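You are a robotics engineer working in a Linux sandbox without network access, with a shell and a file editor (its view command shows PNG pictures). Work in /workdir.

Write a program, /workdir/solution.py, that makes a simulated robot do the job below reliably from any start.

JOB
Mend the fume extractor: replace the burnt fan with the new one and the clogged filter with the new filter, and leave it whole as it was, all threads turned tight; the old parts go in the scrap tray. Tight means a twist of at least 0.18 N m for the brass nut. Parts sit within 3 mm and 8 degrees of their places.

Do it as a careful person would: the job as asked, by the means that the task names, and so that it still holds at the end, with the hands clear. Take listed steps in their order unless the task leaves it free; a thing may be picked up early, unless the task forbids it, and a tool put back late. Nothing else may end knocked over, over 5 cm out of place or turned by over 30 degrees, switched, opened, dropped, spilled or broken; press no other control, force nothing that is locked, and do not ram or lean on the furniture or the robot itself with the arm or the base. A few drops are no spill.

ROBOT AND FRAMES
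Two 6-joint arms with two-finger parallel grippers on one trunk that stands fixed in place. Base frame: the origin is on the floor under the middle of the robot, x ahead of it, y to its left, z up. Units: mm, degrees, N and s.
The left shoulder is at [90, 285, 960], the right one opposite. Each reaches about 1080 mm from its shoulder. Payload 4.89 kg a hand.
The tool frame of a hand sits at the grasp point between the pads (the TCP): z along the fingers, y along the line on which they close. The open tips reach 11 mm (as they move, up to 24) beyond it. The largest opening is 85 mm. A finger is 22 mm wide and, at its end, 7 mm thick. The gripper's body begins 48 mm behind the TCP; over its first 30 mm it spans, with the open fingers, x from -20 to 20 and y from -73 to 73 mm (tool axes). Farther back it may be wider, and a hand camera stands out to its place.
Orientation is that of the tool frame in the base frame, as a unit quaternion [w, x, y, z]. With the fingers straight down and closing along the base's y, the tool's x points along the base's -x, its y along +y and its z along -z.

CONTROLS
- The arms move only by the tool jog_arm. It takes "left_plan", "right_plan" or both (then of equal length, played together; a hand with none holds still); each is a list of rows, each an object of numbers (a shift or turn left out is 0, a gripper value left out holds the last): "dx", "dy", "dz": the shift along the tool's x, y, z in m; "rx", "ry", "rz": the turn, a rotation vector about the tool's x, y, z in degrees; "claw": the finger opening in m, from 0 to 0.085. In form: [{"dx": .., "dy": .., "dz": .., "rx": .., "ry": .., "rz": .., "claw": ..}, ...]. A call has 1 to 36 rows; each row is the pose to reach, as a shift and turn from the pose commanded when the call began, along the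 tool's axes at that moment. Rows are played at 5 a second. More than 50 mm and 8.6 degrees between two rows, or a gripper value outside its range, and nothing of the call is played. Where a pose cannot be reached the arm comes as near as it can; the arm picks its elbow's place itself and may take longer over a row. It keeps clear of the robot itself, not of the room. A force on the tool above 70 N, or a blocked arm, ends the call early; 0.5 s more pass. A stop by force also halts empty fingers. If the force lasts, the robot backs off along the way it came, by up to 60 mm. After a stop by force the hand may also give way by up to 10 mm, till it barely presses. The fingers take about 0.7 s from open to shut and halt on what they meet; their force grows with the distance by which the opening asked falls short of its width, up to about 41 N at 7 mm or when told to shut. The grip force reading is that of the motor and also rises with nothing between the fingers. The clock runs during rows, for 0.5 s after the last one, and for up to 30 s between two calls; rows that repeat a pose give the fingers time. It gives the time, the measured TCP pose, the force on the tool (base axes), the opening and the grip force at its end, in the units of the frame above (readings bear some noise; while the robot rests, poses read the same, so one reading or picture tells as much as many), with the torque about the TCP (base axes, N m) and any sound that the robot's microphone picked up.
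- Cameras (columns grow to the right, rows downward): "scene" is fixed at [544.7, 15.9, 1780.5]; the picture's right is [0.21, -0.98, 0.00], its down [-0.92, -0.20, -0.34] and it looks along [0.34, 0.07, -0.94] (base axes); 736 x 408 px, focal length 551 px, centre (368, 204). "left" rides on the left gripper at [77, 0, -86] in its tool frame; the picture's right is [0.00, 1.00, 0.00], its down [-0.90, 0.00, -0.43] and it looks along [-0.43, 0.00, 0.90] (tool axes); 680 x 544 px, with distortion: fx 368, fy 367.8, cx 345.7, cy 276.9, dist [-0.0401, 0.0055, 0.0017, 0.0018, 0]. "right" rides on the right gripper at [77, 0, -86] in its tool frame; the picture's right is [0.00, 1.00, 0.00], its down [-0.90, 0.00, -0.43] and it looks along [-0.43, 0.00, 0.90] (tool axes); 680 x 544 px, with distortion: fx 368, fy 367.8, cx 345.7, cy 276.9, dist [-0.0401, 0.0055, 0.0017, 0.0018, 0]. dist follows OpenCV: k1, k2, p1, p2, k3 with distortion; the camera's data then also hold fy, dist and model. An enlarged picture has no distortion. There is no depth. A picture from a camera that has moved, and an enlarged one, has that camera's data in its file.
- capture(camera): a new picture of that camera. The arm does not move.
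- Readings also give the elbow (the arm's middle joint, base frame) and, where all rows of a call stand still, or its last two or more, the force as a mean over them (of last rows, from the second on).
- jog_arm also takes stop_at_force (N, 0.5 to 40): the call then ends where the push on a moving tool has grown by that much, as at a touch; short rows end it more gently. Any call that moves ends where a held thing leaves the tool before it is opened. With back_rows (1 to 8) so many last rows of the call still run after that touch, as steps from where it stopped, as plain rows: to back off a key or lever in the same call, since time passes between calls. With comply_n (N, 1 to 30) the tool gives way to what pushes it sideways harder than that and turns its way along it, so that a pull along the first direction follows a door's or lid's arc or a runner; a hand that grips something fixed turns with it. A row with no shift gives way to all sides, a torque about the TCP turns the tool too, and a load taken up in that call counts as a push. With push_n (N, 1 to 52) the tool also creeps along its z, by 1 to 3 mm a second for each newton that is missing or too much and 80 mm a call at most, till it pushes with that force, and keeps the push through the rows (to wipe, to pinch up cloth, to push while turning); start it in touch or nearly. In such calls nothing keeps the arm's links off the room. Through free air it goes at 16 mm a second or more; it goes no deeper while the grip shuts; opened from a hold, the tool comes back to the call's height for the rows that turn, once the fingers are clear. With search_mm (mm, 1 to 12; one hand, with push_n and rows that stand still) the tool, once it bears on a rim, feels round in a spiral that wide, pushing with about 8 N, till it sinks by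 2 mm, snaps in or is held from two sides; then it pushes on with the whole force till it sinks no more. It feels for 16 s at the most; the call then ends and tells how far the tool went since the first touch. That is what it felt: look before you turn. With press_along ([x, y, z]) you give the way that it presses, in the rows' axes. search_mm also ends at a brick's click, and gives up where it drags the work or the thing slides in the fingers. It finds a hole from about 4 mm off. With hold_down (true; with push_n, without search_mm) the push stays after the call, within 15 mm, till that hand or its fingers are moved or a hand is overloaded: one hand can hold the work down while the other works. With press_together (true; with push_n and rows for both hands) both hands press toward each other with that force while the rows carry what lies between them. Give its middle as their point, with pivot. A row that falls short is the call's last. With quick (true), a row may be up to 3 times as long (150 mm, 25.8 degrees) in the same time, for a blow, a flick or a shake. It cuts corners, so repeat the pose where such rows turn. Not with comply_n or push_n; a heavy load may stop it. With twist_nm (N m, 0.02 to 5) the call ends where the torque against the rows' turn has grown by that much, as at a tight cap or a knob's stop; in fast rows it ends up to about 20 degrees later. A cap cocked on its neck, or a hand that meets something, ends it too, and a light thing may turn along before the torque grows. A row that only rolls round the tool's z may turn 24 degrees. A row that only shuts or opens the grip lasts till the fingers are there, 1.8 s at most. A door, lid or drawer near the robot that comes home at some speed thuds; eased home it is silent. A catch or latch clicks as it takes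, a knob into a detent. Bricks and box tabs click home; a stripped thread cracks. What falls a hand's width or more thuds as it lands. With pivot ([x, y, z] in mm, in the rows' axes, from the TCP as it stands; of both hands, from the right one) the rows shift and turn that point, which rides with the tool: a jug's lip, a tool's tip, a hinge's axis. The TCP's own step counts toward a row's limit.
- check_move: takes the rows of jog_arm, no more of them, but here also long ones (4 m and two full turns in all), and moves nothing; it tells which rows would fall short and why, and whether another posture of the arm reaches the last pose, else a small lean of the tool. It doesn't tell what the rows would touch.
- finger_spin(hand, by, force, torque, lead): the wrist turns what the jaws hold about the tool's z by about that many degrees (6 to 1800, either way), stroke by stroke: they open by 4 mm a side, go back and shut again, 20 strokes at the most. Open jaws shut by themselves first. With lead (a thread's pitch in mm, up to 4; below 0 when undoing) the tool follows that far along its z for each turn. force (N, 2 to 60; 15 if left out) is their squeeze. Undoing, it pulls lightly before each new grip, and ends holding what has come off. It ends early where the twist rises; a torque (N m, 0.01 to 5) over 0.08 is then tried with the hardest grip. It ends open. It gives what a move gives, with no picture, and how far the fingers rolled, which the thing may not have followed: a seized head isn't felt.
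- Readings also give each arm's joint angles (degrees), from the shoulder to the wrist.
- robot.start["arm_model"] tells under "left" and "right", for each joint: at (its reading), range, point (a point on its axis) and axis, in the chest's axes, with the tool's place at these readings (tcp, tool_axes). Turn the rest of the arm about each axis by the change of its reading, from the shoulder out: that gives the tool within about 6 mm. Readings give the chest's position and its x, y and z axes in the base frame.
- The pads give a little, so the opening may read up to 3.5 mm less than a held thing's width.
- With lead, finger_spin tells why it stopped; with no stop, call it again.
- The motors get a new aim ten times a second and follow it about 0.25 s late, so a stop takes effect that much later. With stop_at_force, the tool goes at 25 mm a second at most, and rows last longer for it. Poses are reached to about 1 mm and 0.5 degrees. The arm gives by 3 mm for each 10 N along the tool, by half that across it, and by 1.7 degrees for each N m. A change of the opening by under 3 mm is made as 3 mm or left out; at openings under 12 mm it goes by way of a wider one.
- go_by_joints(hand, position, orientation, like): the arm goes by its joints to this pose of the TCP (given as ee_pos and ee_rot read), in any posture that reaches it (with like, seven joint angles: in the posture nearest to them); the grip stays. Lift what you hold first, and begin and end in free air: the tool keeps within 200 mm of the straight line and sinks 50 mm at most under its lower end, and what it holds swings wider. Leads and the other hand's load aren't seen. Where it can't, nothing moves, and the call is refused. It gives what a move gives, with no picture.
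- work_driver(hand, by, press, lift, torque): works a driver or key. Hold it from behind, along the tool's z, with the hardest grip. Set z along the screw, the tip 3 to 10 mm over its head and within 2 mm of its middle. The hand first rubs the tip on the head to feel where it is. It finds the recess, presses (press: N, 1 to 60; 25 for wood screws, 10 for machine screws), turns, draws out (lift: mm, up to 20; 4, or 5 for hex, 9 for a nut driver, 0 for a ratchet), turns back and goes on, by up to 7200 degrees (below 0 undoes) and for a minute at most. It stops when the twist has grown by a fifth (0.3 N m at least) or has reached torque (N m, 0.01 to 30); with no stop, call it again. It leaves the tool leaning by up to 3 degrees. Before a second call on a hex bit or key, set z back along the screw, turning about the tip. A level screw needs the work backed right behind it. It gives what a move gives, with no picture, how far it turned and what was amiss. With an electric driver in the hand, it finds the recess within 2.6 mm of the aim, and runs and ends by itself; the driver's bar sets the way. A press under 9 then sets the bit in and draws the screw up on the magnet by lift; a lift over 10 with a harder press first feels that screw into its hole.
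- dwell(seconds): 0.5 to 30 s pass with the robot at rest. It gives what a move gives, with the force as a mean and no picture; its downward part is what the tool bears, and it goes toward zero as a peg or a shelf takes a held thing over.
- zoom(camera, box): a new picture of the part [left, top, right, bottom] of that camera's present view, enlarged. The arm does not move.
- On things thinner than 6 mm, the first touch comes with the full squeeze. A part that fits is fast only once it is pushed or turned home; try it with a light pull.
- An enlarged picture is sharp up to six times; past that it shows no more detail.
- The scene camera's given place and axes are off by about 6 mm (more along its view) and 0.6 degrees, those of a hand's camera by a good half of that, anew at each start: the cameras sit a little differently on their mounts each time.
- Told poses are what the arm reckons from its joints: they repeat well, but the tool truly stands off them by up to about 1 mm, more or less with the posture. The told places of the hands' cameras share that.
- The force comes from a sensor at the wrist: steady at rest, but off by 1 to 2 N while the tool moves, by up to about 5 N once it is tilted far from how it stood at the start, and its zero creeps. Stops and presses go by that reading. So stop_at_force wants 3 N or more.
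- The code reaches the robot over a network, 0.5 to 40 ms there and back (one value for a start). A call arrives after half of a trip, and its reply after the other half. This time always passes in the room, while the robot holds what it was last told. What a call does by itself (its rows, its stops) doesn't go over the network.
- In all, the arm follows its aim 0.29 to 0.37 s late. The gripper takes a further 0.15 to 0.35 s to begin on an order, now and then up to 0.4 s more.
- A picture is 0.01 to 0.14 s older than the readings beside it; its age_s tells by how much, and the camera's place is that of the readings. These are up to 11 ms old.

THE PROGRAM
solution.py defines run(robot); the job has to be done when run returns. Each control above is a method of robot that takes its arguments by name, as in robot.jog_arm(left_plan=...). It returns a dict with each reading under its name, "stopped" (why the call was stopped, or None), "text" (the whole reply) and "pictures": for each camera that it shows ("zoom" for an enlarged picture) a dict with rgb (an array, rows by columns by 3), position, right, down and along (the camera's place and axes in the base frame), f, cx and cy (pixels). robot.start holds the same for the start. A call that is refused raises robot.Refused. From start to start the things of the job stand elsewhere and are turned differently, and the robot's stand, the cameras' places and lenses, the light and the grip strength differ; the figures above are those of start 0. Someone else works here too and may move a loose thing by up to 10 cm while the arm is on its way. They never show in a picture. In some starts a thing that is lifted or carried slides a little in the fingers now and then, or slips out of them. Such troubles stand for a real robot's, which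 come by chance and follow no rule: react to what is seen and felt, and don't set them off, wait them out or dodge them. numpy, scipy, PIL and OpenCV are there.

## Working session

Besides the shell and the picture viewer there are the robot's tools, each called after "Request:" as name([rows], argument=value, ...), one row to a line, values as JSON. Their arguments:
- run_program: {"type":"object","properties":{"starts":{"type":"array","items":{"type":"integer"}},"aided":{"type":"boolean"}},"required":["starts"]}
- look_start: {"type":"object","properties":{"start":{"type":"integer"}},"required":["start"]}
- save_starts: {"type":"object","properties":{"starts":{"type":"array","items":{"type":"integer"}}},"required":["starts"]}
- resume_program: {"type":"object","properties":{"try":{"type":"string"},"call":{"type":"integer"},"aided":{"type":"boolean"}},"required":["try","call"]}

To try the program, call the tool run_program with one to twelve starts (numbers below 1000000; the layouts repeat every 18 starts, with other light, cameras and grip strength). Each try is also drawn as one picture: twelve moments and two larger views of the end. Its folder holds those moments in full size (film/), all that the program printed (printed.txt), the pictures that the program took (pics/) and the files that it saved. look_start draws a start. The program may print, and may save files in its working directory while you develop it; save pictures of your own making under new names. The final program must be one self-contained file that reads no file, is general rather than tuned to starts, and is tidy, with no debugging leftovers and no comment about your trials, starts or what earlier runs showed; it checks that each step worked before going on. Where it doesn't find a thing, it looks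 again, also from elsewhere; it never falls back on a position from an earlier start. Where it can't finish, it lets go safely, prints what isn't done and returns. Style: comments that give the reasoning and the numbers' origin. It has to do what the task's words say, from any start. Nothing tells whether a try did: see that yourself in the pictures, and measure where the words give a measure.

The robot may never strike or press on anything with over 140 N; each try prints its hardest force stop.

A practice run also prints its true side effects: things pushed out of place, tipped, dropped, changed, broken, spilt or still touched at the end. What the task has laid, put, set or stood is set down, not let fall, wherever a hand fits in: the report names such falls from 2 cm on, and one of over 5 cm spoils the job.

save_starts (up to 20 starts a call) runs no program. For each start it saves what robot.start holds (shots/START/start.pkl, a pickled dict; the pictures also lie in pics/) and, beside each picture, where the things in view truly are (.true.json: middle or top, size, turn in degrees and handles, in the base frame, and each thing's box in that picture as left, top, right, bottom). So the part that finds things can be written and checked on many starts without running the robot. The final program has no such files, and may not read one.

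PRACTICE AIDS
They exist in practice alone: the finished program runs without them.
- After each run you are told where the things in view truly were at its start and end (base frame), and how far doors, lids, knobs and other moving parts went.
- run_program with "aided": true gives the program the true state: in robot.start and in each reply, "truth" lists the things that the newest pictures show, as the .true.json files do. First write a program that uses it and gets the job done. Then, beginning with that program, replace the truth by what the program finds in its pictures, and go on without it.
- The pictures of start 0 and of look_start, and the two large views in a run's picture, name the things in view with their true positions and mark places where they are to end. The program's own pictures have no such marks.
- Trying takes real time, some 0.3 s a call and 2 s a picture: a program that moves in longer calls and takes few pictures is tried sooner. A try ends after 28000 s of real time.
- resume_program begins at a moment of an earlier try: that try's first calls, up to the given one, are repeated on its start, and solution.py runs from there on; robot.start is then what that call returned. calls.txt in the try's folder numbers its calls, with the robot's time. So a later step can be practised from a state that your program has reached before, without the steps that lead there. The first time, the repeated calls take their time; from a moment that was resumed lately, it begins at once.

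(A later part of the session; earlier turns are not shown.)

```bash
cd /workdir && cat src/40_arm.py src/50_bench.py
```

```text
# ----------------------------------------------------------------------------
# An arm with its gripper and camera.
# ----------------------------------------------------------------------------

class Setback(Exception):
    """A step went wrong in a way that looking again and repeating it can mend."""


class GiveUp(Exception):
    """A step failed too often."""


def tip_of(opening):
    """How far the finger tips reach past the TCP. They swing on 57.5 mm links,
    from 11 mm when open to 24 mm when nearly shut."""
    return np.sqrt(57.5 ** 2 - (opening / 2 - 5.5) ** 2) - 33


def finger_boxes(opening):
    """Pad, finger back and knuckle of both fingers as (low, high) corners, tool frame."""
    tip, y = tip_of(opening), opening / 2
    one = [((-11, y, tip - 38), (11, y + 7.5, tip)),
           ((-8, y + 7, tip - 46), (8, y + 15, tip - 5)),
           ((-18, y + 4, -60), (18, y + 34, tip - 43))]
    return one + [((a[0], -b[1], a[2]), (b[0], -a[1], b[2])) for a, b in one]


@functools.lru_cache(maxsize=None)
def hand_points(opening):
    """Points over the fingers, and over the gripper's body, the wrist and the camera."""
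    rest = [((-20, -73, -100), (20, 73, -48)), ((-55, -40, -290), (45, 40, -83)), ((40, -18, -130), (100, 18, -80))]
    return np.vstack([box_points(*box, 6) for box in finger_boxes(opening)] + [box_points(*box, 16) for box in rest])


Posture = collections.namedtuple("Posture", "stretch roll")
FULL_STRETCH = 817.0    # upper arm and forearm in line, from the arm model
ROLL_LIMIT = 168.0      # the last joint ends at 175 degrees


class Arm:
    def __init__(self, robot, side):
        self.robot, self.side = robot, side
        self.shift = np.zeros(3)    # added to its readings so that both arms agree
        self.take(robot.start)
        self.aim = self.T       # jog rows count from the pose last commanded
        self.held = None
        model = robot.start["arm_model"][side]
        point, axis = np.array(model["point"]), np.array(model["axis"])
        self.base = robot.start["chest position"] + point[0]
        self.offset = (point[6] - point[0]) @ axis[1]
        self.mount = inv(self.T) @ camera_pose(robot.start["pictures"][side])
        self.told_mount = self.mount

    def take(self, reply):
        """Keep this arm's readings from a reply."""
        w, x, y, z = reply[self.side + "_ee_rot"]
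        self.T = pose(reply[self.side + "_ee_pos"] + self.shift, Rotation.from_quat([x, y, z, w]).as_rotvec(degrees=True))
        self.opening = reply[self.side + "_gripper_width"]
        self.reply, self.stop = reply, reply["stopped"] or ""

    def move_frame(self, by):
        self.shift, self.T, self.aim = self.shift + by, shifted(self.T, by), shifted(self.aim, by)

    def posture(self, T):
        """How far the arm is stretched and its last joint rolled at a tool pose.

        By the arm model the wrist lies 242 mm behind the TCP, a fixed offset beside
        the arm's plane and 100 mm from the forearm's end."""
        wrist = T[:3, 3] - 242 * T[:3, 2] - self.base
        heading = np.arctan2(wrist[1], wrist[0]) - np.arcsin(self.offset / max(norm(wrist[:2]), 140))
        across = np.array([-np.sin(heading), np.cos(heading), 0])
        forearm_end = wrist - self.offset * across - 100 * unit(np.cross(T[:3, 2], across))
        return Posture(norm(forearm_end), np.degrees(np.arctan2(across @ T[:3, 0], across @ T[:3, 1])))

    def reaches(self, T, spare=6.0):
        stretch, roll = self.posture(T)
        return 330 < stretch < FULL_STRETCH - spare and abs(roll) < ROLL_LIMIT

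    def eased(self, T, spare=5.0):
        """T, leant outward just enough to come within reach; a degree gains 4.5 mm."""
        outward = unit((T[:3, 3] - self.base) * (1, 1, 0))
        for _ in range(40):
            if self.posture(T).stretch < FULL_STRETCH - spare:
                break
            T = nudged(T, np.concatenate([np.zeros(3), 0.3 * np.cross(outward, Z)]))
        return T

    def between(self, A, B, step):
        """Poses on the straight way from A to B, rolling the way round that the wrist allows."""
        swings = [swing(-Z, T[:3, 2]) for T in (A, B)]
        yaws = [yaw_of(pose(turn=-s) @ T @ pose(turn=180 * Y)) for s, T in zip(swings, (A, B))]
        roll = self.posture(A).roll - self.posture(B).roll
        turn = roll + wrap(yaws[1] - yaws[0] - roll)
        # Rows may turn 8.6 degrees; the easing below makes the middle ones 1.3 times the mean.
        count = int(1.3 * max(distance(A, B) / step, (abs(turn) + norm(swings[1] - swings[0])) / 8)) + 1
        share = np.arange(1, count + 1) / count
        share -= 0.3 * np.sin(2 * np.pi * share) / (2 * np.pi)
        return [pose((1 - s) * A[:3, 3] + s * B[:3, 3], (1 - s) * swings[0] + s * swings[1])
                @ pointing_down((0, 0, 0), yaws[0] + s * turn) for s in share]

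    def play(self, poses, opening=None, **options):
        """One jog through poses. Tells whether it ran to its end."""
        rows = []
        for T in poses:
            step = inv(self.aim) @ T
            values = np.concatenate([step[:3, 3] / 1000, turn_of(step)]).tolist()
            rows.append(dict(zip(("dx", "dy", "dz", "rx", "ry", "rz"), values)))
            if opening is not None:
                rows[-1]["claw"] = min(opening, 85) / 1000
        self.take(self.robot.jog_arm(**{self.side + "_plan": rows}, **options))
        whole = not self.stop and "out of reach" not in self.reply["text"]
        self.aim = poses[-1] if whole and "push_n" not in options else self.T
        if self.held and ("left the tool" in self.stop or self.opening < self.held.shape.size[1] - 6):
            thing = self.let_go()
            thing.lost = thing.fell = True
            raise Setback(f"the {thing.name} slipped out of the fingers")
        return whole

    def hold(self, thing):
        self.held = thing
        thing.rest_on(self)

    def let_go(self):
        thing, self.held = self.held, None
        thing.rest_on(None)
        return thing

    def go(self, *targets, step=40.0, opening=None, guard=None):
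        """Move through targets; with guard (N), stop at a touch. Tells whether it arrived."""
        poses = [self.aim]
        for target in targets:
            poses += self.between(poses[-1], target, step)
        poses = poses[1:] + [poses[-1]] * 2
        options = {"stop_at_force": guard} if guard else {}
        # Twenty rows turn less than half a turn, so their rotation vectors stay unique.
        for first in range(0, len(poses), 20):
            if not self.play(poses[first:first + 20], opening, **options):
                if not guard:
                    raise Setback(f"the {self.side} arm did not arrive: {self.stop or 'out of reach'}")
                return False
        return True

    def creep(self, target, up, heights):
        """Come down to target in steps, learning by how much the arm misses its aim.

        Each move lands with a steady bias and 0.25 mm of scatter, so each corrects a
        part. Returns the aim that gives target, or None after a touch."""
        aim = target
        for height in heights:
            if not self.go(shifted(aim, height * up), step=5, guard=5):
                return None
            miss = shifted(target, height * up)[:3, 3] - self.T[:3, 3]
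            aim = shifted(aim, 0.55 * np.clip(miss, -1.5, 1.5))
        return aim

    def grip(self, opening):
        self.play([self.aim] * 2, opening)

    def spin(self, **options):
        """Turn what is between the fingers. Returns the reply's text."""
        self.take(self.robot.finger_spin(hand=self.side, **options))
        self.aim = self.T
        return self.reply["text"]

    def look(self):
        """A picture from the hand, with the fingers masked."""
        picture = self.robot.capture(camera=self.side)["pictures"][self.side]
        # The camera's told axes have one more decimal than the tool's quaternion.
        tool = camera_pose(picture) @ inv(self.told_mount)
        tool[:3, 3] = self.T[:3, 3]
        fingers = [box_points(np.subtract(low, 1.5), np.add(high, 1.5), 999) for low, high in finger_boxes(self.opening)]
        return View(picture, tool, self.mount).covering([apply(tool, corners) for corners in fingers])

    def viewpoint(self, point, turn, away):
        """The tool pose, turned like turn, that has point in the clear part of its
        picture, 12 degrees off the camera's axis on the side away from the fingers."""
        seen = apply(self.mount, away * np.array([0, -0.21, 0.98]))
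        return shifted(turn, point - apply(turn, seen))


# ----------------------------------------------------------------------------
# The bench: where things are, how the hands get about, and how they look.
# ----------------------------------------------------------------------------

class Thing:
    """A thing of the job. Its pose rides with what it rests on: a hand, the case or nothing."""

    def __init__(self, name, shape, seat=None):
        self.name, self.shape = name, shape
        self.seat = None if seat is None else pose(seat)    # its place in the case's frame
        self.parent = self.local = None
        self.lost = True
        self.fell = False

    @property
    def T(self):
        return self.local if self.parent is None else self.parent.T @ self.local

    @T.setter
    def T(self, T):
        self.local = T if self.parent is None else inv(self.parent.T) @ T
        self.lost = False

    def rest_on(self, parent):
        T, self.parent = self.T, parent
        self.T = T


FIRST_GUESS = np.array([750.0, 0, 760])     # a bench top in front of the robot; only to aim the first look
CELL = 4.0                                  # mm, of the map of the mat


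class Bench:
    def __init__(self, robot):
        self.robot = robot
        self.arms = [Arm(robot, side) for side in ("left", "right")]
        self.active = None
        # Seats: the case's top is 18 mm over its middle, and the parts stack up from there.
        self.case = Thing("case", case_shape())
        self.old_fan = Thing("burnt fan", fan_shape("brown", "brown"), 28 * Z)
        self.new_fan = Thing("new fan", fan_shape("blue", "black"), 28 * Z)
        self.duct = Thing("duct", plate_shape(14, "yellow", bore=43.7), 45 * Z)
        self.old_filter = Thing("clogged filter", plate_shape(16, "tan"), 60 * Z)
        self.new_filter = Thing("new filter", plate_shape(16, "white"), 60 * Z)
        self.grille = Thing("grille", plate_shape(10, "teal"), 73 * Z)
        self.nuts = [Thing(name, nut_shape(), (x, 0, 85.5))
                     for name, x in (("first nut", STUD_SPAN), ("second nut", -STUD_SPAN))]
        self.tray = Thing("scrap tray", tray_shape())
        self.stack = [self.old_fan, self.duct, self.old_filter, self.grille] + self.nuts
        for thing in self.stack:
            thing.parent, thing.local = self.case, thing.seat
        self.things = [self.case, self.tray, self.new_filter, self.new_fan] + self.stack
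        self.floor = FIRST_GUESS[2]     # the mat's height
        self.mat = self.mat_corner = None
        self.surveyed = False

    def known(self, *but):
        return [t for t in self.things if not t.lost and t not in but and not (t.parent is self.case and self.case.lost)]

    def carrier(self):
        """The arm that holds something, if any."""
        return next((arm for arm in self.arms if arm.held), None)

    # --- Getting about ---

    def gaps(self, points, *but):
        """The least distance of points from each solid that comes near them."""
        gaps = [99.0]
        for thing in self.known(*but):
            local = apply(inv(thing.T), points)
            local = local[norm(local, axis=1) < thing.shape.reach + 40]
            if len(local):
                gaps += thing.shape.gaps(local)
        return np.array(gaps)

    def headroom(self, points):
        """The least height of points over things that are not of the job. Close by the mat
        these stand up to 40 mm high, like batteries, farther off up to 90 mm, like a bottle."""
        far = self.mat is not None and self.inside_mat(points) < -45
        return (points[:, 2] - self.floor - np.where(far, 90, 40)).min()

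    def use(self, arm):
        """One hand works at a time; the other waits out of its way."""
        if self.active not in (None, arm):
            self.withdraw(self.active)
        self.active = arm

    def withdraw(self, arm):
        home = pointing_down(arm.base + (420, np.sign(arm.base[1]) * 40, 140))
        self.travel(arm, home)
        self.active = None

    def travel(self, arm, target, opening=None):
        """Go up, across and down, as low as clears all things by 12 mm: what slips out then falls least."""
        points = np.vstack([hand_points(width) for width in {round(arm.opening), opening or round(arm.opening)}])
        if arm.held:
            half = arm.held.shape.half
            points = np.vstack([points, apply(arm.held.local, box_points(-half, half, 6))])

        def clearance(poses):
            cloud = np.vstack([apply(T, points) for T in poses])
            return min(self.gaps(cloud, arm.held).min(), self.headroom(cloud))

        ends = [arm.aim, target]
        short = distance(*ends) < 25 and norm(turn_of(inv(arm.aim) @ target)) < 20
        needed = min(12, clearance(ends) - 1) if short else 12
        low = min(T[2, 3] for T in ends)
        for level in np.arange(low, low + 260, 6):
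            A, B = (arm.eased(at_height(T, level)) if T[2, 3] < level else T for T in ends)
            if clearance([A] + arm.between(A, B, 20)) >= needed:
                break
        step = 25 if arm.held else 40
        if A is not ends[0]:
            arm.go(A, step=step)
        arm.go(B, step=step, opening=opening)
        if B is not target and not arm.go(target, guard=10):
            arm.go(B)
            raise Setback("something was in the hand's way")

    # --- Looking ---

    def viewpoints(self, arm, point, away, tilts=(0, 12, 24)):
        """The tool poses in reach and above all things from which a hand sees point."""
        leans = [tilt * np.array([np.cos(a), np.sin(a), 0]) for tilt in tilts
                 for a in np.radians(range(0, 360, 45) if tilt else [0])]
        poses = [arm.viewpoint(point, pose(turn=lean) @ pointing_down((0, 0, 0), yaw), away)
                 for lean in leans for yaw in range(-180, 180, 20)]
        poses = [T for T in poses if arm.reaches(T, 15) and abs(arm.posture(T).roll) < 150]
        return [T for T in poses if self.headroom(apply(T, hand_points(85)[::3])) > 20]

    def look_at(self, point, away, unlike=()):
        """A picture of point from the handiest side that differs from the earlier views unlike."""
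        def cost(choice):
            arm, T = choice
            sight = (T @ arm.mount)[:3, 3] - point
            likeness = sum(max(0, 35 - angle(sight, view.T[:3, 3] - point)) for view in unlike)
            return (angle(T[:3, 2], -Z) + 0.08 * abs(arm.posture(T).roll - arm.posture(arm.aim).roll)
                    + 15 * (arm is not self.active) + 2 * likeness)

        # A loaded hand is not sent away; it does the looking itself.
        arms = [self.carrier()] if self.carrier() else self.arms
        choices = [(arm, T) for arm in arms for T in self.viewpoints(arm, point, away)]
        for arm, T in sorted(choices, key=cost):
            if self.gaps(apply(T, hand_points(85)), arm.held).min() > (50 if arm.held else 20):
                self.use(arm)
                self.travel(arm, T, opening=None if arm.held else 85)
                return arm.look()
        return None

    def overview(self):
        """A picture from the fixed camera, with the hands out of its way."""
        for arm in self.arms:
            if not self.carrier():
                self.withdraw(arm)
        picture = self.robot.capture(camera="scene")["pictures"]["scene"]
        return View(picture, camera_pose(picture), np.eye(4))

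    def clear_view(self, thing, T, view):
        return view.past(thing.shape, T, [(t.shape, t.T) for t in self.known(thing, self.tray)])

    def track(self, thing, view, ways=LEVEL):
        """Is the thing still about where it was? If so, its pose is brought up to date."""
        view = self.clear_view(thing, thing.T, view)
        fit = search(thing.shape, scattered(thing.T, 3, 2.5, ways), [view], ways)
        if good(fit) and thing.seat is not None and thing.parent is None:
            # A loose part may have tipped; then a free fit matches clearly more.
            free = search(thing.shape, scattered(fit.T, 2, 6), [view])
            if free.count > 1.2 * fit.count and angle(free.T[:3, 2], fit.T[:3, 2]) > 6:
                return False
        # Few edges are enough to bear out a place that is expected anyway.
        there = good(fit) or fit.share > 0.7 and fit.count > 24 and distance(fit.T, thing.T) < 1.5
        if there:
            thing.T = thing.shape.alike(fit.T, thing.T)
        return there

    def spot(self, thing, view, near, radius, tumbled):
        """Likely fits of a thing in one picture: lying on the mat, or tumbled anywhere."""
        shape, rng = thing.shape, np.random.default_rng(0)
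        # What is known to be something else is left out. A tumbled thing may lie on
        # another, so then only those of its own colour are.
        others = [t for t in self.known(thing) if not tumbled or t.shape.colour == shape.colour and t is not self.case]
        bare = view.covering([apply(t.T, t.shape.corners) for t in others])

        def rests(tip, doubt, rise):
            poses = [pose(turn=(tip + rng.normal(0, doubt)) * X) @ pose(turn=rng.choice([0, 90]) * Z) for _ in range(200)]
            return np.array([at_height(T, self.floor - apply(T, shape.corners)[:, 2].min() + rise()) for T in poses])

        if tumbled:
            tips = (0,) if shape.two_faced else (0, 45, 90, 180)
            kinds = [(rests(0, 25, lambda: rng.uniform(-12, 100)), FREE)]
            kinds += [(rests(tip, 3, lambda: rng.choice([0, 0, 0, -12, 4, 36, 70, 96])), FREE) for tip in tips]
        else:
            kinds = [(rests(0, 0, lambda: 0), UPRIGHT)]
            kinds += [(rests(0, 14, lambda: -6), FREE)] * (thing.seat is not None)
        fits = []
        for poses, ways in kinds:
            seeds = colour_seeds(shape, bare, poses, near, radius + 60 * tumbled, 12000)
            seeds = seeds[self.inside_mat(seeds[:, :3, 3]) > -70]
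            if len(seeds):
                fits.append(search(shape, seeds, [view], ways))
        return [fit for fit in fits if fit.share > 0.5 and fit.count > 35 and fit.colour > 0.4
                and -25 < fit.T[2, 3] - self.floor < 150
                and all(distance(fit.T, t.T) > 12 for t in self.known(thing))]

    def confirm(self, thing, rough):
        """Measure a thing near a rough pose from two sides. Tells whether it is there."""
        shape, views = thing.shape, []
        for _ in range(2):
            view = self.look_at(rough[:3, 3], 150 + shape.reach, unlike=views)
            if view is None:
                return False
            views.append(self.clear_view(thing, rough, view))
        seeds = np.concatenate([scattered(rough, 3, 5), scattered(rough, 12, 10, count=3000)])
        if thing.seat is None:      # the case and the tray can only stand on the mat
            seeds = np.array([at_height(levelled(T), self.floor + shape.half[2]) for T in seeds])
        fit = search(shape, seeds, views, LEVEL if thing.seat is None else FREE)
        if fit.T is None:
            return False
        T = shape.alike(fit.T, np.eye(4))
        if 0.1 < tilt_of(T) < 15:
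            flat = refine(shape, levelled(T), views, UPRIGHT)
            fit = flat if flat.count > 0.92 * fit.count else fit
        if good(fit):
            thing.T = shape.alike(fit.T, np.eye(4) if thing.local is None else levelled(thing.T))
        return good(fit)

    def lookouts(self, near):
        """Ever wider looks for something that should be near a point: (view, radius to search)."""
        seen = []
        for _ in range(3):
            seen.append(self.look_at(near, 300, unlike=[view for view in seen if view]))
            yield seen[-1], 200
        yield self.overview(), 600
        for dx, dy in itertools.product((-80, 100), (0, 200, -200, 400, -400)):
            yield self.look_at(np.append(FIRST_GUESS[:2] + (dx, dy), self.floor), 340), 900

    def hunt(self, thing, near=None, first=()):
        """Find a thing that is not where it was, or not yet known; first are pictures at hand."""
        if thing is self.case and self.top()[0] is not thing.shape:
            return self.find_extractor(thing.T[:3, 3], 2, self.lookouts(thing.T[:3, 3]))
        near = np.append((thing.T[:3, 3] if near is None else near)[:2], self.floor)
        if thing.local is not None:
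            thing.rest_on(None)
        thing.lost = True

        def found(fits):
            best = sorted(fits, key=lambda fit: -fit.share * fit.count)[:2]
            return any(self.confirm(thing, fit.T) for fit in best)

        if found([fit for view in first for fit in self.spot(thing, view, near, 600, False)]):
            return
        for view, radius in self.lookouts(near):
            for tumbled in (False, True)[:1 + (thing.seat is not None)]:
                if view and found(self.spot(thing, view, near, radius, tumbled)):
                    return
        raise GiveUp(f"the {thing.name} is nowhere to be seen")

    def review(self):
        """Check that each loose thing still lies where it did; one picture serves for several."""
        view = None
        for thing in sorted(self.known(), key=lambda thing: thing.T[1, 3]):
            if thing.parent in (None, self.tray) and not (view and self.track(thing, view)):
                view = self.look_at(thing.T[:3, 3], 220 + thing.shape.reach)
                thing.lost = not (view and self.track(thing, view))

    def top(self):
        """What shows best of the extractor, its topmost plate or else the case, and its place in the case."""
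        on = [thing for thing in self.things if thing.parent is self.case]
        plate = max((thing for thing in on if thing.shape.two_faced), key=lambda thing: thing.seat[2, 3], default=None)
        if plate is None:
            return self.case.shape, np.eye(4)
        nuts = [(nut.shape, (nut.local - plate.seat)[:3, 3]) for nut in on if nut in self.nuts]
        return top_shape(plate.shape, nuts), plate.seat

    def find_extractor(self, near, doubt, looks):
        """Find the case by what is on top of it; its height is near's within doubt mm."""
        shape, seat = self.top()

        def spot(view, near, radius):
            rests = np.array([pose((0, 0, near[2] + dz)) for dz in np.linspace(-doubt, doubt, 9)])
            seeds = colour_seeds(shape, view, rests, near, radius, 20000) if view else []
            return search(shape, seeds, [view], UPRIGHT) if len(seeds) else NO_FIT

        near = near + seat[:3, 3]
        for view, radius in looks:
            far = spot(view, near, radius)
            if far.share > 0.4 and abs(far.T[2, 3] - near[2]) < 2 * doubt + 10:
                close = spot(self.look_at(far.T[:3, 3], 270), far.T[:3, 3], 100)
                if good(close):
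                    T = levelled(close.T) @ inv(seat)
                    if self.case.local is not None:
                        T = at_height(shape.alike(T, self.case.T), self.case.T[2, 3])
                    self.case.T = T
                    return
        raise GiveUp("the extractor is nowhere to be seen")

    # --- The first survey ---

    def survey(self):
        """Find the extractor, calibrate both hands' cameras on it, then find the rest."""
        guess = FIRST_GUESS + self.case.shape.half[2] * Z
        self.find_extractor(guess, 40, itertools.chain([(self.overview(), 600)], self.lookouts(guess)))
        for thing in self.stack:
            thing.lost = False
        first, second = sorted(self.arms, key=lambda arm: arm is not self.active)
        self.case.T = self.calibrate(first)
        self.floor = self.case.T[2, 3] - self.case.shape.half[2]
        middle, along = np.append(self.case.T[:2, 3], self.floor), self.case.T[:3, 0]
        along = along * np.sign(along @ (first.base - second.base))
        views = [self.look_at(middle + offset * along, 320) for offset in (0, 170, 300)]
        second.move_frame(self.case.T[:3, 3] - self.calibrate(second)[:3, 3])
        views += [self.look_at(middle - offset * along, 320) for offset in (50, 260)]
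        views = [view for view in views if view]
        self.map_mat(views)
        for thing in (self.tray, self.new_filter, self.new_fan):
            self.hunt(thing, middle, views)
        self.map_mat(views)
        self.surveyed = True

    def calibrate(self, arm):
        """Look at the extractor out of six unlike attitudes. Returns the case's pose by this arm."""
        self.use(arm)
        choices = [T for T in self.viewpoints(arm, self.grille.T[:3, 3], 185)
                   if self.gaps(apply(T, hand_points(85))).min() > 25]
        top, seat = self.top()
        parts = [(top, seat), (self.case.shape, np.eye(4))]
        chosen, sightings = [], []
        for _ in range(3):
            for _ in range(6):
                chosen.append(max(choices, key=lambda T: min(
                    [norm(T[:3, :3] - C[:3, :3]) + 1.5 * norm(T[:3, 2] - C[:3, 2]) for C in chosen]
                    or [arm.posture(T).roll])))
            for T in sorted(chosen[-6:], key=lambda T: arm.posture(T).roll):
                self.travel(arm, T, opening=85)
                view = arm.look()
                fit = search(top, scattered(self.grille.T, 5, 2, UPRIGHT, 3000), [view], UPRIGHT)
                if good(fit):
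                    case = top.alike(fit.T, self.grille.T) @ inv(seat)
                    beside = view.past(self.case.shape, case, [(t.shape, case @ t.seat) for t in self.stack])
                    sightings.append(([view, beside], case))
            if len(sightings) >= 5:
                mount, T, share = solve_mount(arm.mount, parts, sightings)
                if share > 0.6:
                    arm.mount = mount
                    return T
        raise GiveUp(f"the {arm.side} camera's pictures of the extractor do not agree")

    def map_mat(self, views):
        """How far each place round the case lies inside the grey mat."""
        steps = np.arange(-130, 131) * CELL
        self.mat_corner = self.case.T[:2, 3] + steps[0]
        grid = np.stack(np.meshgrid(steps, steps, [0], indexing="ij"), -1)[:, :, 0]
        grid += np.append(self.case.T[:2, 3], self.floor)
        votes = np.zeros(grid.shape[:2])
        for view in views:
            view = view.covering([apply(t.T, 1.05 * t.shape.corners) for t in self.known()])
            uv = view.project(grid)
            seen = view.shows(uv) & (norm(grid - view.T[:3, 3], axis=-1) < 600)
            votes += seen * (2 * pick_pixels(view.colour("grey"), uv) - 1)
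        mat = votes > 0
        for thing in self.known():
            half = thing.shape.half[:2]
            mat |= (votes == 0) & (box_distance(apply(inv(levelled(thing.T)), grid)[..., :2], -half, half) < 40)
        # Closing takes out the lettering and shadows, opening the links to other grey things.
        mat = cv2.morphologyEx(mat.astype(np.uint8), cv2.MORPH_CLOSE, np.ones((3, 3)))
        mat = cv2.morphologyEx(mat, cv2.MORPH_OPEN, np.ones((13, 13)))
        labels = cv2.connectedComponents(mat, connectivity=4)[1]
        mat *= labels == labels[130, 130]
        self.mat = CELL * (cv2.distanceTransform(mat, cv2.DIST_L2, 5) - cv2.distanceTransform(1 - mat, cv2.DIST_L2, 5))

    def inside_mat(self, points):
        """Negative outside it."""
        return pick_pixels(self.mat, ((points[..., :2] - self.mat_corner) / CELL)[..., ::-1])
```

```bash
cd /workdir && cat src/60_plan.py; cat dbg.py
```

```text
# ----------------------------------------------------------------------------
# Planning: which hand takes a thing how, and where it puts it.
# Costs are rough: a degree of lean counts 0.5, a stop on the mat 30.
# ----------------------------------------------------------------------------

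class Goal(collections.namedtuple("Goal", "parent local cost")):
    """A place for a thing, in the frame of the case, of the tray or (None) of the base."""

    @property
    def T(self):
        return self.local if self.parent is None else self.parent.T @ self.local


Plan = collections.namedtuple("Plan", "cost arm grasp opening")     # grasp: the tool in the thing's frame
LEANS = [0] + [side * lean for lean in (5, 10, 17, 25, 35, 45, 55) for side in (-1, 1)]
TIP_GAP = 2.2       # mm between the finger tips and what the thing lies on


def way_out(tool):
    """The direction nearest to upward in which open fingers slide off what they straddle."""
    return unit(Z - tool[2, 1] * tool[:3, 1])


class Planner:
    def __init__(self, bench):
        self.bench = bench

    def rise_to_clear(self, thing, T):
        """How far a thing at T must rise to be free of the studs, or the fan of its pins."""
        top = PIN_TOP if thing in (self.bench.old_fan, self.bench.new_fan) else STUD_TOP
        return top + thing.shape.half[2] - (inv(self.bench.case.T) @ T)[2, 3]

    def grasps(self, thing):
        """Ways to take a thing across its width, as (cost, tool pose), as deep as can be:
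        a part that slides a little in the fingers is then still held."""
        shape, T = thing.shape, thing.T
        width = shape.size[1]
        if shape.round and tilt_of(T) > 10:
            T = T @ pose(turn=np.degrees(np.arctan2(T[2, 1], T[2, 0])) * Z)
        pads = np.vstack([box_points(*box, 999) for box in finger_boxes(width)[::3]])
        axis = np.abs(T[2, :3]).argmax()
        face = T[:3, axis] * np.sign(T[2, axis])
        planes = [(face, face @ T[:3, 3] - shape.half[axis]), (Z, self.bench.floor)]
        for turn, lean, slide in itertools.product(shape.turns, LEANS, (0, -15, 15, -30, 30)[:5 if shape.two_faced else 1]):
            close = (T @ turn)[:3, 1]
            if abs(close[2]) > 0.6:
                continue
            tool, down = np.eye(4), unit(close[2] * close - Z)
            tool[:3, :3] = np.array([np.cross(close, down), close, down]).T
            tool = shifted(tool @ pose(turn=lean * Y) @ pose(-tip_of(width) * Z), apply(T, slide * X))
            depth = min((apply(tool, pads) @ normal - level - TIP_GAP).min() / max(-tool[:3, 2] @ normal, 0.1)
                        for normal, level in planes)
            for less in (0, 4, 8):
                if min(depth, 10) - less > 4.5 - shape.half[axis]:
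                    yield 0.3 * abs(slide) + 2 * less, tool @ pose((min(depth, 10) - less) * Z)

    def reach_cost(self, arm, tool, rise):
        """Cost of a tool pose, and of rising from it, for the arm; a little lean may make up reach."""
        lean = angle(tool[:3, 2], -Z)
        stretch, roll = arm.posture(shifted(tool, rise * Z))
        if lean > 58 or not 330 < stretch < FULL_STRETCH + 2 or abs(roll) > ROLL_LIMIT - 8:
            return np.inf
        return 0.5 * lean + 0.1 * max(stretch - 780, 0) + 0.6 * max(stretch - 805, 0) + 0.1 * max(abs(roll) - 130, 0)

    def room_cost(self, thing, T, tool, opening):
        """Cost of the open hand's nearness to things, at a thing at T and on the way to it."""
        points = apply(tool, hand_points(opening))
        own = min(thing.shape.gaps(apply(inv(T), points)))
        gaps = self.bench.gaps(np.vstack([points + back * way_out(tool) for back in (0, 20, 40)]), thing)
        if min(gaps.min(), own, points[:, 2].min() - self.bench.floor) < 0.8:
            return np.inf
        # Beside the mat stand things of unknown shape.
        height, beside = points[:, 2] - self.bench.floor, -self.bench.inside_mat(points)
        beside -= np.select([height < 45, height < 95], [0, 45], np.inf)
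        return 2 * np.maximum(6 - gaps, 0).sum() + 0.4 * max(beside.max(), 0)

    def best_goal(self, arm, thing, grasp, goals, limit=np.inf):
        """The cheapest goal for a thing so held, as (cost, goal, opening to let go with)."""
        width, options, best = round(thing.shape.size[1]), [], (limit, None, None)
        for goal in goals:
            rise = self.rise_to_clear(thing, goal.T) + 4 if goal.parent is self.bench.case else 20
            turn = norm((goal.T @ inv(thing.T))[:3, :3] - np.eye(3))
            options.append((goal.cost + turn + self.reach_cost(arm, goal.T @ grasp, rise), goal))
        for cost, goal in sorted(options, key=lambda option: option[0]):
            for opening, extra in ((width + 10, 0), (width + 5, 3)):
                if cost + extra < best[0]:
                    total = cost + extra + self.room_cost(thing, goal.T, goal.T @ grasp, opening)
                    best = min(best, (total, goal, opening), key=lambda option: option[0])
        return best

    def best_grasp(self, thing, goals):
        bench, width, options = self.bench, round(thing.shape.size[1]), []
        rise = self.rise_to_clear(thing, thing.T) + 4 if thing.parent is bench.case else 20
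        for (cost, tool), arm in itertools.product(self.grasps(thing), bench.arms):
            cost += self.reach_cost(arm, tool, rise) + 4 * (arm is not bench.active)
            options.append((cost + 0.5 * norm(tool[:3, :3] - arm.aim[:3, :3]), arm, tool))
        best, least = Plan(np.inf, None, None, None), min((goal.cost for goal in goals), default=np.inf)
        for cost, arm, tool in sorted(options, key=lambda option: option[0]):
            if cost + least >= best.cost:
                break
            extra, opening = min((more + self.room_cost(thing, thing.T, tool, width + gap), width + gap)
                                 for gap, more in ((12, 0), (5, 6)))
            grasp = inv(thing.T) @ tool
            if cost + extra + least < best.cost:
                rest, goal, _ = self.best_goal(arm, thing, grasp, goals, best.cost - cost - extra)
                if goal:
                    best = Plan(cost + extra + rest, arm, grasp, opening)
        return best

    # --- Goals ---

    def seats(self, thing):
        """Its place on the case. Parts that were on it go back the way round they were."""
        turns = thing.shape.turns[:1] if thing in (self.bench.duct, self.bench.grille) else thing.shape.turns
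        return [Goal(self.bench.case, thing.seat @ turn, 0) for turn in turns]

    def tray_places(self, thing):
        """Lengthwise in either end of the tray, so that both old parts lie flat side by side."""
        tray, half = self.bench.tray, thing.shape.half
        goals = []
        for end, margin, turn in itertools.product((-1, 1), (8, 14, 22, 32, 44), thing.shape.turns):
            goal = Goal(tray, pose((end * (100 - half[0] - margin), 0, half[2] - 8)) @ turn, 0.3 * margin)
            if self.bench.gaps(apply(shifted(goal.T, 6 * Z), box_points(-half, half, 8)), thing).min() > 4:
                goals.append(goal)
        return goals

    def mat_places(self, thing, cost=0.0):
        """Free places on the mat, near by, with room for fingers and in reach of both hands."""
        bench, shape = self.bench, thing.shape
        steps = np.arange(-405, 406, 15.0)
        spots = apply(bench.case.T, np.stack(np.meshgrid(steps, steps, [-10]), -1).reshape(-1, 3))
        spots = spots[bench.inside_mat(spots) > shape.half[1]]
        goals = []
        for yaw in (0, 90)[:1 + shape.two_faced]:
            turn = pose(turn=(yaw_of(bench.case.T) + yaw) * Z)
            half = shape.half * (1, 1, 0)
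            outline = spots[:, None] + apply(turn, box_points(-half, half, 12))
            edge = bench.inside_mat(outline).min(1)
            gap = np.min([box_distance(apply(inv(t.T), outline), -t.shape.half, t.shape.half).min(1)
                          for t in bench.known(thing)], axis=0)
            far = np.max([norm(spots[:, :2] - arm.base[:2], axis=1) for arm in bench.arms], axis=0)
            costs = (0.03 * norm(spots - thing.T[:3, 3], axis=1) + 0.3 * np.maximum(40 - gap, 0)
                     + 0.3 * np.maximum(35 - edge, 0) + 0.1 * np.maximum(far - 870, 0))
            costs[(gap < 15) | (edge < 8)] = np.inf
            for _ in range(3):
                k = costs.argmin()
                if np.isfinite(costs[k]):
                    goals += [Goal(None, at_height(shifted(T, spots[k]), bench.floor + height), cost + costs[k] + extra)
                              for T, height, extra in self.attitudes(thing, turn)]
                    costs[norm(spots - spots[k], axis=1) < 60] = np.inf
        return goals

    def attitudes(self, thing, turn):
        """How a thing may be set on the mat, as (attitude, height, cost): upright, or on its
        side if it is upside down, since one grip turns it a quarter turn at most."""
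        shape = thing.shape
        upright = [(turn @ each, shape.half[2], 0) for each in shape.turns]
        if tilt_of(thing.T) < 120:
            return upright
        return [(turn @ pose(turn=yaw * Z) @ pose(turn=90 * X) @ each, shape.half[1], 0)
                for yaw in (0, 90, 180, 270) for each in shape.turns]




# ---- development only ----
import pickle, time, sys
np.set_printoptions(precision=1, suppress=True, linewidth=200)
LOG=open('log.txt','w')
def log(*a): LOG.write(' '.join(map(str,a))+'\n'); LOG.flush()
def brief(T): return 'None' if T is None else '%s y%.1f t%.1f'%(T[:3,3],yaw_of(T),tilt_of(T))
_search=search; _n=[0]
def search(shape,poses,views,ways=FREE):
    fit=_search(shape,poses,views,ways); _n[0]+=1
    who=sys._getframe(1).f_code.co_name
    log('   #%d'%_n[0],who,shape.colour,int(shape.size[0]),brief(fit.T),'s%.2f n%d c%.2f q%.2f'%fit[1:],'' if good(fit) else 'BAD','| from',poses[0,:3,3])
    ims=[]
    for v in views:
        im=v.image.astype('u1').copy(); im[v.hidden>0]=im[v.hidden>0]*0.7
        if fit.T is not None:
            m=match_edges(shape,fit.T,v,.4); uv=v.project(apply(fit.T,m.points)); ok=m.found&(np.abs(misses([m],fit.T))<max(0.3,.6/v.scale_at(fit.T[:3,3])))
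            for p,o in zip(uv,ok): cv2.circle(im,(int(p[0]*16),int(p[1]*16)),12,(0,255,0) if o else (255,0,0),-1,cv2.LINE_AA,4)
        ims.append(im)
    cv2.imwrite('s%03d.jpg'%_n[0],np.hstack(ims)[...,::-1])
    if not good(fit) and who!='spot':
        vs=[dict(v.__dict__,image=v.image.astype('u1'),hidden=v.hidden.astype('u1'),cache={}) for v in views]
        pickle.dump((shape.colour,shape.size,poses[:600],vs,ways),open('s%03d.pkl'%_n[0],'wb'))
    return fit
_take=Arm.take
def take(self,reply):
    _take(self,reply)
    extra=[l for l in reply['text'].split('\n') if not l.startswith(('t:','left_','right_','chest')) and 'joints allow' not in l]
    f=sys._getframe(1); names=[]
    while f and len(names)<4: names.append(f.f_code.co_name); f=f.f_back
    if reply['stopped'] or extra and 'picture' not in str(extra) or 'travel' not in names:
        log('%.0fs'%reply['t'],self.side[0],[n for n in names if n not in('play','go')][0],self.T[:3,3],'w',self.opening,'F',reply[self.side+'_contact_force'],self.stop[:60],[e[:170] for e in extra if e[:30] not in self.stop] or '')
Arm.take=take
_solve=solve_mount
def solve_mount(mount,parts,sightings):
    r=_solve(mount,parts,sightings); log('mount',r[0][:3,3]-mount[:3,3],brief(r[1]),'%.2f'%r[2],len(sightings)); return r
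import builtins
_print=builtins.print
def print(*a): _print(*a); log('!!!!!',*a)
_bg=Planner.best_grasp
def best_grasp(self,thing,goals):
    t0=time.time(); p=_bg(self,thing,goals)
    log('  plan',thing.name,'cost %.1f'%p.cost,p.arm and p.arm.side,p.opening,p.arm and 'lean %.0f'%angle((thing.T@p.grasp)[:3,2],-Z),'%.1fs'%(time.time()-t0)); return p
Planner.best_grasp=best_grasp
_fo=Job.fit_on
def fit_on(self,arm,goal):
    _fo(self,arm,goal); log('  off seat',np.round(self.off_seat(arm.held),2))
Job.fit_on=fit_on
_ins=Job.insist
def insist(self,step):
    log('=====',getattr(step,'func',step).__name__,[a.name for a in getattr(step,'args',())],time.strftime('%H:%M:%S'),'cpu %.0f'%time.process_time()); return _ins(self,step)
Job.insist=insist
_spin=Arm.spin
def spin(self,**k):
    t=_spin(self,**k); log('   moment',self.reply[self.side+'_moment'],repr(self.reply.get('fingers rolled'))); return t
Arm.spin=spin
```

```bash
cd /workdir && cat src/70_job.py
```

```text
# ----------------------------------------------------------------------------
# The job.
# ----------------------------------------------------------------------------

PITCH = 1.0             # mm, of the M6 studs
TWIST = 0.3             # N m; the nut is then left at about 0.25, well over the 0.18 asked
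IN_HAND = np.array([1, 0.3, 1, 0.1, 1, 0.1])    # flat pads leave two shifts and one turn open
UP_DOWN = np.array([0.1, 0.1, 1, 1e-3, 1e-3, 1e-3])


class Job:
    def __init__(self, robot):
        self.bench = Bench(robot)
        self.planner = Planner(self.bench)

    # --- What holds ---

    def off_seat(self, thing):
        """How far a part is from its place on the case: sideways, upward, and in degrees."""
        T = thing.shape.alike(inv(self.bench.case.T @ thing.seat) @ thing.T, np.eye(4))
        return norm(T[:2, 3]), T[2, 3], tilt_of(T) if thing in self.bench.nuts else norm(turn_of(T))

    def seated(self, thing):
        """In its place; for a nut, on its stud as far as the thread's start, 6 mm over its seat."""
        aside, above, turned = self.off_seat(thing)
        return aside < 2.5 and -2.5 < above < (9 if thing in self.bench.nuts else 1.8) and turned < 5

    def on_a_stud(self, nut):
        x, y, z = (inv(self.bench.case.T) @ nut.T)[:3, 3]
        return np.hypot(abs(x) - STUD_SPAN, y) < 3 and 80 < z < 96 and tilt_of(nut.T) < 10

    def in_tray(self, thing):
        corners = apply(inv(self.bench.tray.T) @ thing.T, thing.shape.corners)
        return (np.abs(corners[:, :2]) < self.bench.tray.shape.half[:2]).all() and corners[:, 2].min() < -4

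    def on_mat(self, thing):
        corners = apply(thing.T, thing.shape.corners)
        return (abs(corners[:, 2].min() - self.bench.floor) < 3 and tilt_of(thing.T) < 5
                and self.bench.inside_mat(corners).min() > 0 and not self.in_tray(thing))

    # --- Looking before acting ---

    def expect(self, thing, view, ways=LEVEL):
        if not (view and self.bench.track(thing, view, ways)):
            thing.lost = True
            raise Setback(f"the {thing.name} is not where it was")

    def check_place(self, thing, view):
        """Bring a lying thing's pose up to date, and first that of the case if it is on it."""
        if thing.parent is self.bench.case:
            self.expect(self.bench.case, view)
        if thing.parent is self.bench.case and thing in self.bench.nuts:
            x, _, z = thing.local[:3, 3]
            thing.local = pose((np.sign(x) * STUD_SPAN, 0, z))
            self.expect(thing, view, UP_DOWN)
        else:
            self.expect(thing, view)

    def check_grip(self, arm, view):
        """Measure how the held thing sits in the fingers; it may have slid toward their tips."""
        thing = arm.held
        # A nut is too small to show its distance, so it is taken to be where it was gripped, sideways.
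        ways = np.array([0.08, 0.3, 1, 0.1, 0.2, 1e-3]) if thing.shape.round else IN_HAND
        seeds = np.concatenate([scattered(shifted(thing.local, slid * Z), 1.5, 2, ways, 200) for slid in (0, 4, 8, 12)])
        fit = search(thing.shape, seeds, [view.from_tool()], ways)
        if not good(fit):
            fit = search(thing.shape, scattered(thing.local, thing.shape.reach / 4, 18, IN_HAND, 6000), [view.from_tool()], IN_HAND)
        if not good(fit):
            raise Setback(f"the {thing.name} does not show in the fingers")
        thing.local = thing.shape.alike(fit.T, thing.local)

    # --- Taking ---

    def pick(self, thing, goals):
        """Take a thing so that it can reach one of its goals."""
        bench = self.bench
        for _ in range(3):
            plan = self.planner.best_grasp(thing, goals())
            if plan.arm is None:
                raise Setback(f"no grip on the {thing.name} is free")
            arm, before = plan.arm, thing.T
            bench.use(arm)
            up = way_out(thing.T @ plan.grasp)
            bench.travel(arm, arm.eased(shifted(thing.T @ plan.grasp, 38 * up)), plan.opening)
            self.check_place(thing, arm.look())
            if distance(before, thing.T) < 3:
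                break
        self.straddle(arm, thing, plan.grasp, up)
        arm.grip(0)
        if not -4.5 < arm.opening - thing.shape.size[1] < 2.5:
            arm.grip(plan.opening + 4)
            thing.lost = True
            raise Setback(f"the fingers shut on something else than the {thing.name}")
        rise = self.planner.rise_to_clear(thing, thing.T) + 6 if thing.parent is bench.case else 15
        arm.hold(thing)
        self.lift(arm, rise)
        return arm

    def straddle(self, arm, thing, grasp, up):
        """Lower the open fingers round a thing, and look once more that it is still there."""
        for heights in ((28, 12, 6, 2), (2,)):
            aim = arm.creep(arm.eased(thing.T @ grasp), up, heights)
            if aim is None or not arm.go(aim, step=5, guard=5):
                thing.lost = True
                raise Setback(f"the fingers touched something beside the {thing.name}")
            self.check_place(thing, arm.look())
            if distance(arm.T, thing.T @ grasp) < 1.0:
                return

    def lift(self, arm, rise):
        """Straight up, and gently: the case weighs only about 6 N."""
        if not arm.go(arm.eased(shifted(arm.aim, rise * Z)), step=5, guard=6):
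            raise Setback(f"the {arm.held.name} catches as it is lifted")
        self.check_grip(arm, arm.look())

    def reach_for_nut(self, nut):
        """Set open fingers round a nut on its stud, their axis on the stud's."""
        bench = self.bench
        # The tips end 4 mm under the nut's middle: past the head, yet clear of the grille.
        position = nut.T[:3, 3] + (tip_of(26) - 4) * Z
        arm = min(bench.arms, key=lambda arm: max(arm.posture(pointing_down(position + 8 * Z)).stretch, 790)
                  + 3 * (arm is not bench.active))
        bench.use(arm)
        roll = arm.posture(arm.aim).roll
        yaw = arm.posture(pointing_down(position)).roll - np.clip(roll, -150, 150)
        # The hand rises with the nut, up to 4 mm in one go, and must stay in reach.
        tool = shifted(arm.eased(pointing_down(position + 4 * Z, yaw), spare=4), -4 * Z)
        tool = shifted(tool, (position - (tip_of(26) - 7) * Z - apply(tool, (tip_of(26) - 7) * Z)) * (1, 1, 0))
        grasp = inv(nut.T) @ tool
        if distance(arm.T, tool) > 10:
            bench.travel(arm, arm.eased(shifted(tool, 32 * Z)), 38)
            self.check_place(nut, arm.look())
            self.straddle(arm, nut, grasp, Z)
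        else:
            arm.go(tool, opening=38)
            self.check_place(nut, arm.look())
            aim = arm.creep(nut.T @ grasp, Z, (5, 2.5))
            if aim is None or not arm.go(aim, step=5, guard=5):
                raise Setback(f"the fingers touched something beside the {nut.name}")
        return arm

    def unscrew(self, nut):
        """Turn a nut till it comes off; a call of finger_spin makes two or three turns."""
        for _ in range(8):
            arm = self.reach_for_nut(nut)
            in_hand = inv(arm.T) @ nut.T
            text = arm.spin(by=-1800, force=30, lead=-PITCH)
            if "come off" in text and arm.opening > 20:
                arm.hold(nut)
                nut.local = in_hand
                arm.grip(0)
                self.lift(arm, max(self.planner.rise_to_clear(nut, nut.T), 0) + 5)
                return arm
            arm.grip(38)
            self.check_place(nut, arm.look())
        raise GiveUp(f"the {nut.name} does not come off")

    # --- Putting ---

    def put(self, arm, goals):
        """Bring the held thing to the best of the goals and let go of it there."""
        thing = arm.held
        _, goal, opening = self.planner.best_goal(arm, thing, inv(thing.local), goals)
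        if goal is None:
            raise Setback(f"the {thing.name} cannot be put anywhere as it is held")
        if goal.parent is self.bench.case:
            self.fit_on(arm, goal)
        else:
            self.set_down(arm, goal)
        self.release(arm, opening, goal.parent)
        view = arm.look()
        if goal.parent is self.bench.case and thing not in self.bench.nuts:
            self.expect(self.bench.case, view)
        self.check_place(thing, view)

    def release(self, arm, opening, parent=None):
        arm.let_go().rest_on(parent)
        arm.grip(opening)
        arm.go(arm.eased(shifted(arm.aim, 25 * way_out(arm.aim))), step=10)

    def set_down(self, arm, goal):
        """Lower the held thing till it bears on the mat or the tray's floor."""
        thing = arm.held
        self.bench.travel(arm, arm.eased(shifted(goal.T, 30 * Z) @ inv(thing.local)))
        view = arm.look()
        self.check_grip(arm, view)
        if goal.parent:
            self.expect(goal.parent, view)
        tool = goal.T @ inv(thing.local)
        arm.go(shifted(tool, 26 * Z), step=10)
        touched = not arm.go(shifted(tool, -5 * Z), step=4, guard=4)
        self.check_grip(arm, arm.look())
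        if not touched or thing.T[2, 3] > goal.T[2, 3] + 4:
            arm.go(shifted(arm.aim, 25 * Z), step=10)
            raise Setback(f"the {thing.name} did not come to rest where it should")
        thing.T, thing.fell = shifted(goal.T, (thing.T - goal.T)[:3, 3] * (1, 1, 0)), False

    def fit_on(self, arm, goal):
        """Thread the held part onto its studs or pins; the holes leave about a millimetre.

        One picture shows both the part and the case, so the arm's own errors drop out."""
        thing, bench = arm.held, self.bench
        entry = self.planner.rise_to_clear(thing, goal.T)
        for attempt in range(7):
            bench.travel(arm, arm.eased(shifted(goal.T, (entry + 13) * Z) @ inv(thing.local)))
            view = arm.look()
            self.check_grip(arm, view)
            self.expect(bench.case, view)
            # After two misses, feel 0.8 mm round the measured place.
            aside = apply(pose(turn=144 * attempt * Z), 0.8 * X) * (attempt > 1)
            aim = arm.creep(arm.eased(shifted(goal.T, entry * Z + aside) @ inv(thing.local)), Z, (9, 6, 3))
            if aim is not None:
                # A nut sinks only as far as the thread's start, 6 mm over its seat.
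                depth = entry + (-3 if thing in bench.nuts else 3.5)
                arm.go(shifted(aim, -depth * Z), step=3, guard=9)
                view = arm.look()
                self.check_grip(arm, view)
                bench.track(bench.case, view)
                if self.seated(thing):
                    return
            self.lift(arm, max(self.planner.rise_to_clear(thing, thing.T), 0) + 6)
        raise Setback(f"the {thing.name} does not go on")

    def tighten(self, nut):
        """Run a nut down and turn it tight. It is tight when it is down and a fresh grip
        meets the full twist again at once: within 15 degrees, the thread's last 0.1 N m."""
        was_stiff = False
        for _ in range(12):
            arm = self.reach_for_nut(nut)
            text = arm.spin(by=1800, force=15, lead=PITCH, torque=TWIST)
            stiff, rolled = "torque asked" in text, abs(arm.reply["fingers rolled"])
            arm.grip(38)
            self.check_place(nut, arm.look())
            if stiff and was_stiff and rolled < 15:
                if self.off_seat(nut)[1] < 2.5:
                    return
                self.unscrew(nut)
                raise Setback(f"the {nut.name} went stiff before it was down")
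            was_stiff = stiff
        raise GiveUp(f"the {nut.name} does not come tight")

    # --- Mending mishaps ---

    def on_studs(self, thing):
        return self.off_seat(thing)[0] < 4 and self.planner.rise_to_clear(thing, thing.T) > 1

    def unload(self, arm):
        """Set down what the hand holds by feel alone: back on the studs if it is on them, else on the mat."""
        bench, thing = self.bench, arm.held
        opening = round(thing.shape.size[1]) + 10
        if not self.on_studs(thing):
            goal = self.planner.best_goal(arm, thing, inv(thing.local), self.planner.mat_places(thing))[1]
            if goal:
                bench.travel(arm, arm.eased(shifted(goal.T, 40 * Z) @ inv(thing.local)))
        arm.go(at_height(arm.aim, bench.floor + 12), step=4, guard=4)
        self.release(arm, opening)
        thing.lost = True

    def find_lost(self):
        bench = self.bench
        for thing in bench.things:
            if thing.lost:
                bench.hunt(thing)
                if thing.seat is not None and (self.seated(thing) or thing in bench.nuts and self.on_a_stud(thing)):
                    thing.rest_on(bench.case)

    def recover(self, again):
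        """After a setback: empty the hand and find what is missing. When it comes again,
        something else may have been moved into the way, so all things are looked at."""
        bench, arm = self.bench, self.bench.active
        if arm and arm.held:
            if not self.on_studs(arm.held):
                self.find_lost()
            self.unload(arm)
        elif arm:
            if arm.opening < 15:
                arm.grip(20)
            arm.go(arm.eased(shifted(arm.aim, 25 * way_out(arm.aim))), step=10)
        if bench.surveyed:
            self.find_lost()
            if again:
                bench.review()
                self.find_lost()

    def insist(self, step):
        for attempt in range(12):
            try:
                if attempt:
                    self.recover(again=attempt > 1)
                return step()
            except (Setback, self.bench.robot.Refused) as setback:
                print(f"Trying again: {setback}.")
        raise GiveUp("it went wrong twelve times")

    def abandon(self):
        """Leave the work with empty hands, as far as the arms still obey."""
        bench = self.bench
        with contextlib.suppress(Setback, bench.robot.Refused):
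            if bench.carrier():
                self.unload(bench.carrier())
            self.clear_hands()

    # --- The steps. Each can be repeated, and does only what is still to do. ---

    def bring(self, thing, goals):
        """Carry a thing to one of its goals, or to the mat where one grip cannot do it."""
        def either():
            return goals(thing) + self.planner.mat_places(thing, cost=30)

        if thing in self.bench.nuts and self.on_a_stud(thing):
            arm = self.unscrew(thing)
        else:
            arm = self.pick(thing, either)
        self.put(arm, either())

    def move_until(self, done, thing, goals):
        for _ in range(4):
            if done(thing):
                return
            self.bring(thing, goals)
        raise Setback(f"the {thing.name} is not there yet")

    def park(self, thing):
        self.move_until(self.on_mat, thing, self.planner.mat_places)

    def scrap(self, thing):
        """A part that fell into the tray is set down properly, if the fingers can get round it."""
        places = self.planner.tray_places
        if thing.fell and self.in_tray(thing) and self.planner.best_grasp(thing, places(thing)).arm:
            self.bring(thing, places)
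        self.move_until(self.in_tray, thing, places)

    def fit(self, thing):
        self.move_until(self.seated, thing, self.planner.seats)

    def screw_on(self, nut):
        self.fit(nut)
        self.tighten(nut)

    def check_scrap(self):
        """Someone may have moved the tray or what is in it since."""
        bench = self.bench
        for thing in (bench.old_filter, bench.old_fan):
            self.scrap(thing)
        view = bench.look_at(bench.tray.T[:3, 3], 280)
        for thing in (bench.tray, bench.old_filter, bench.old_fan):
            self.expect(thing, view)
            if thing is not bench.tray and not self.in_tray(thing):
                raise Setback(f"the {thing.name} is out of the tray")

    def clear_hands(self):
        for arm in self.bench.arms:
            self.bench.withdraw(arm)

    def steps(self):
        """Take the stack apart from the top, and build it up again as the poster shows it."""
        bench = self.bench
        first, second = bench.nuts
        moves = [("take off", self.park, first), ("take off", self.park, second),
                 ("take off", self.park, bench.grille), ("scrap", self.scrap, bench.old_filter),
                 ("take off", self.park, bench.duct), ("scrap", self.scrap, bench.old_fan),
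                 ("put on", self.fit, bench.new_fan), ("put on", self.fit, bench.duct),
                 ("put on", self.fit, bench.new_filter), ("put on", self.fit, bench.grille),
                 ("screw on", self.screw_on, first), ("screw on", self.screw_on, second)]
        return [("find the parts", bench.survey),
                *((f"{verb} the {thing.name}", functools.partial(move, thing)) for verb, move, thing in moves),
                ("check the scrap tray", self.check_scrap), ("clear the hands", self.clear_hands)]


def run(robot):
    job = Job(robot)
    steps = job.steps()
    for k, (_, step) in enumerate(steps):
        try:
            job.insist(step)
        except GiveUp as reason:
            job.abandon()
            print(f"Stopped, since {reason}. Not done: {', '.join(name for name, _ in steps[k:])}.")
            return
    print("The extractor is mended.")
```

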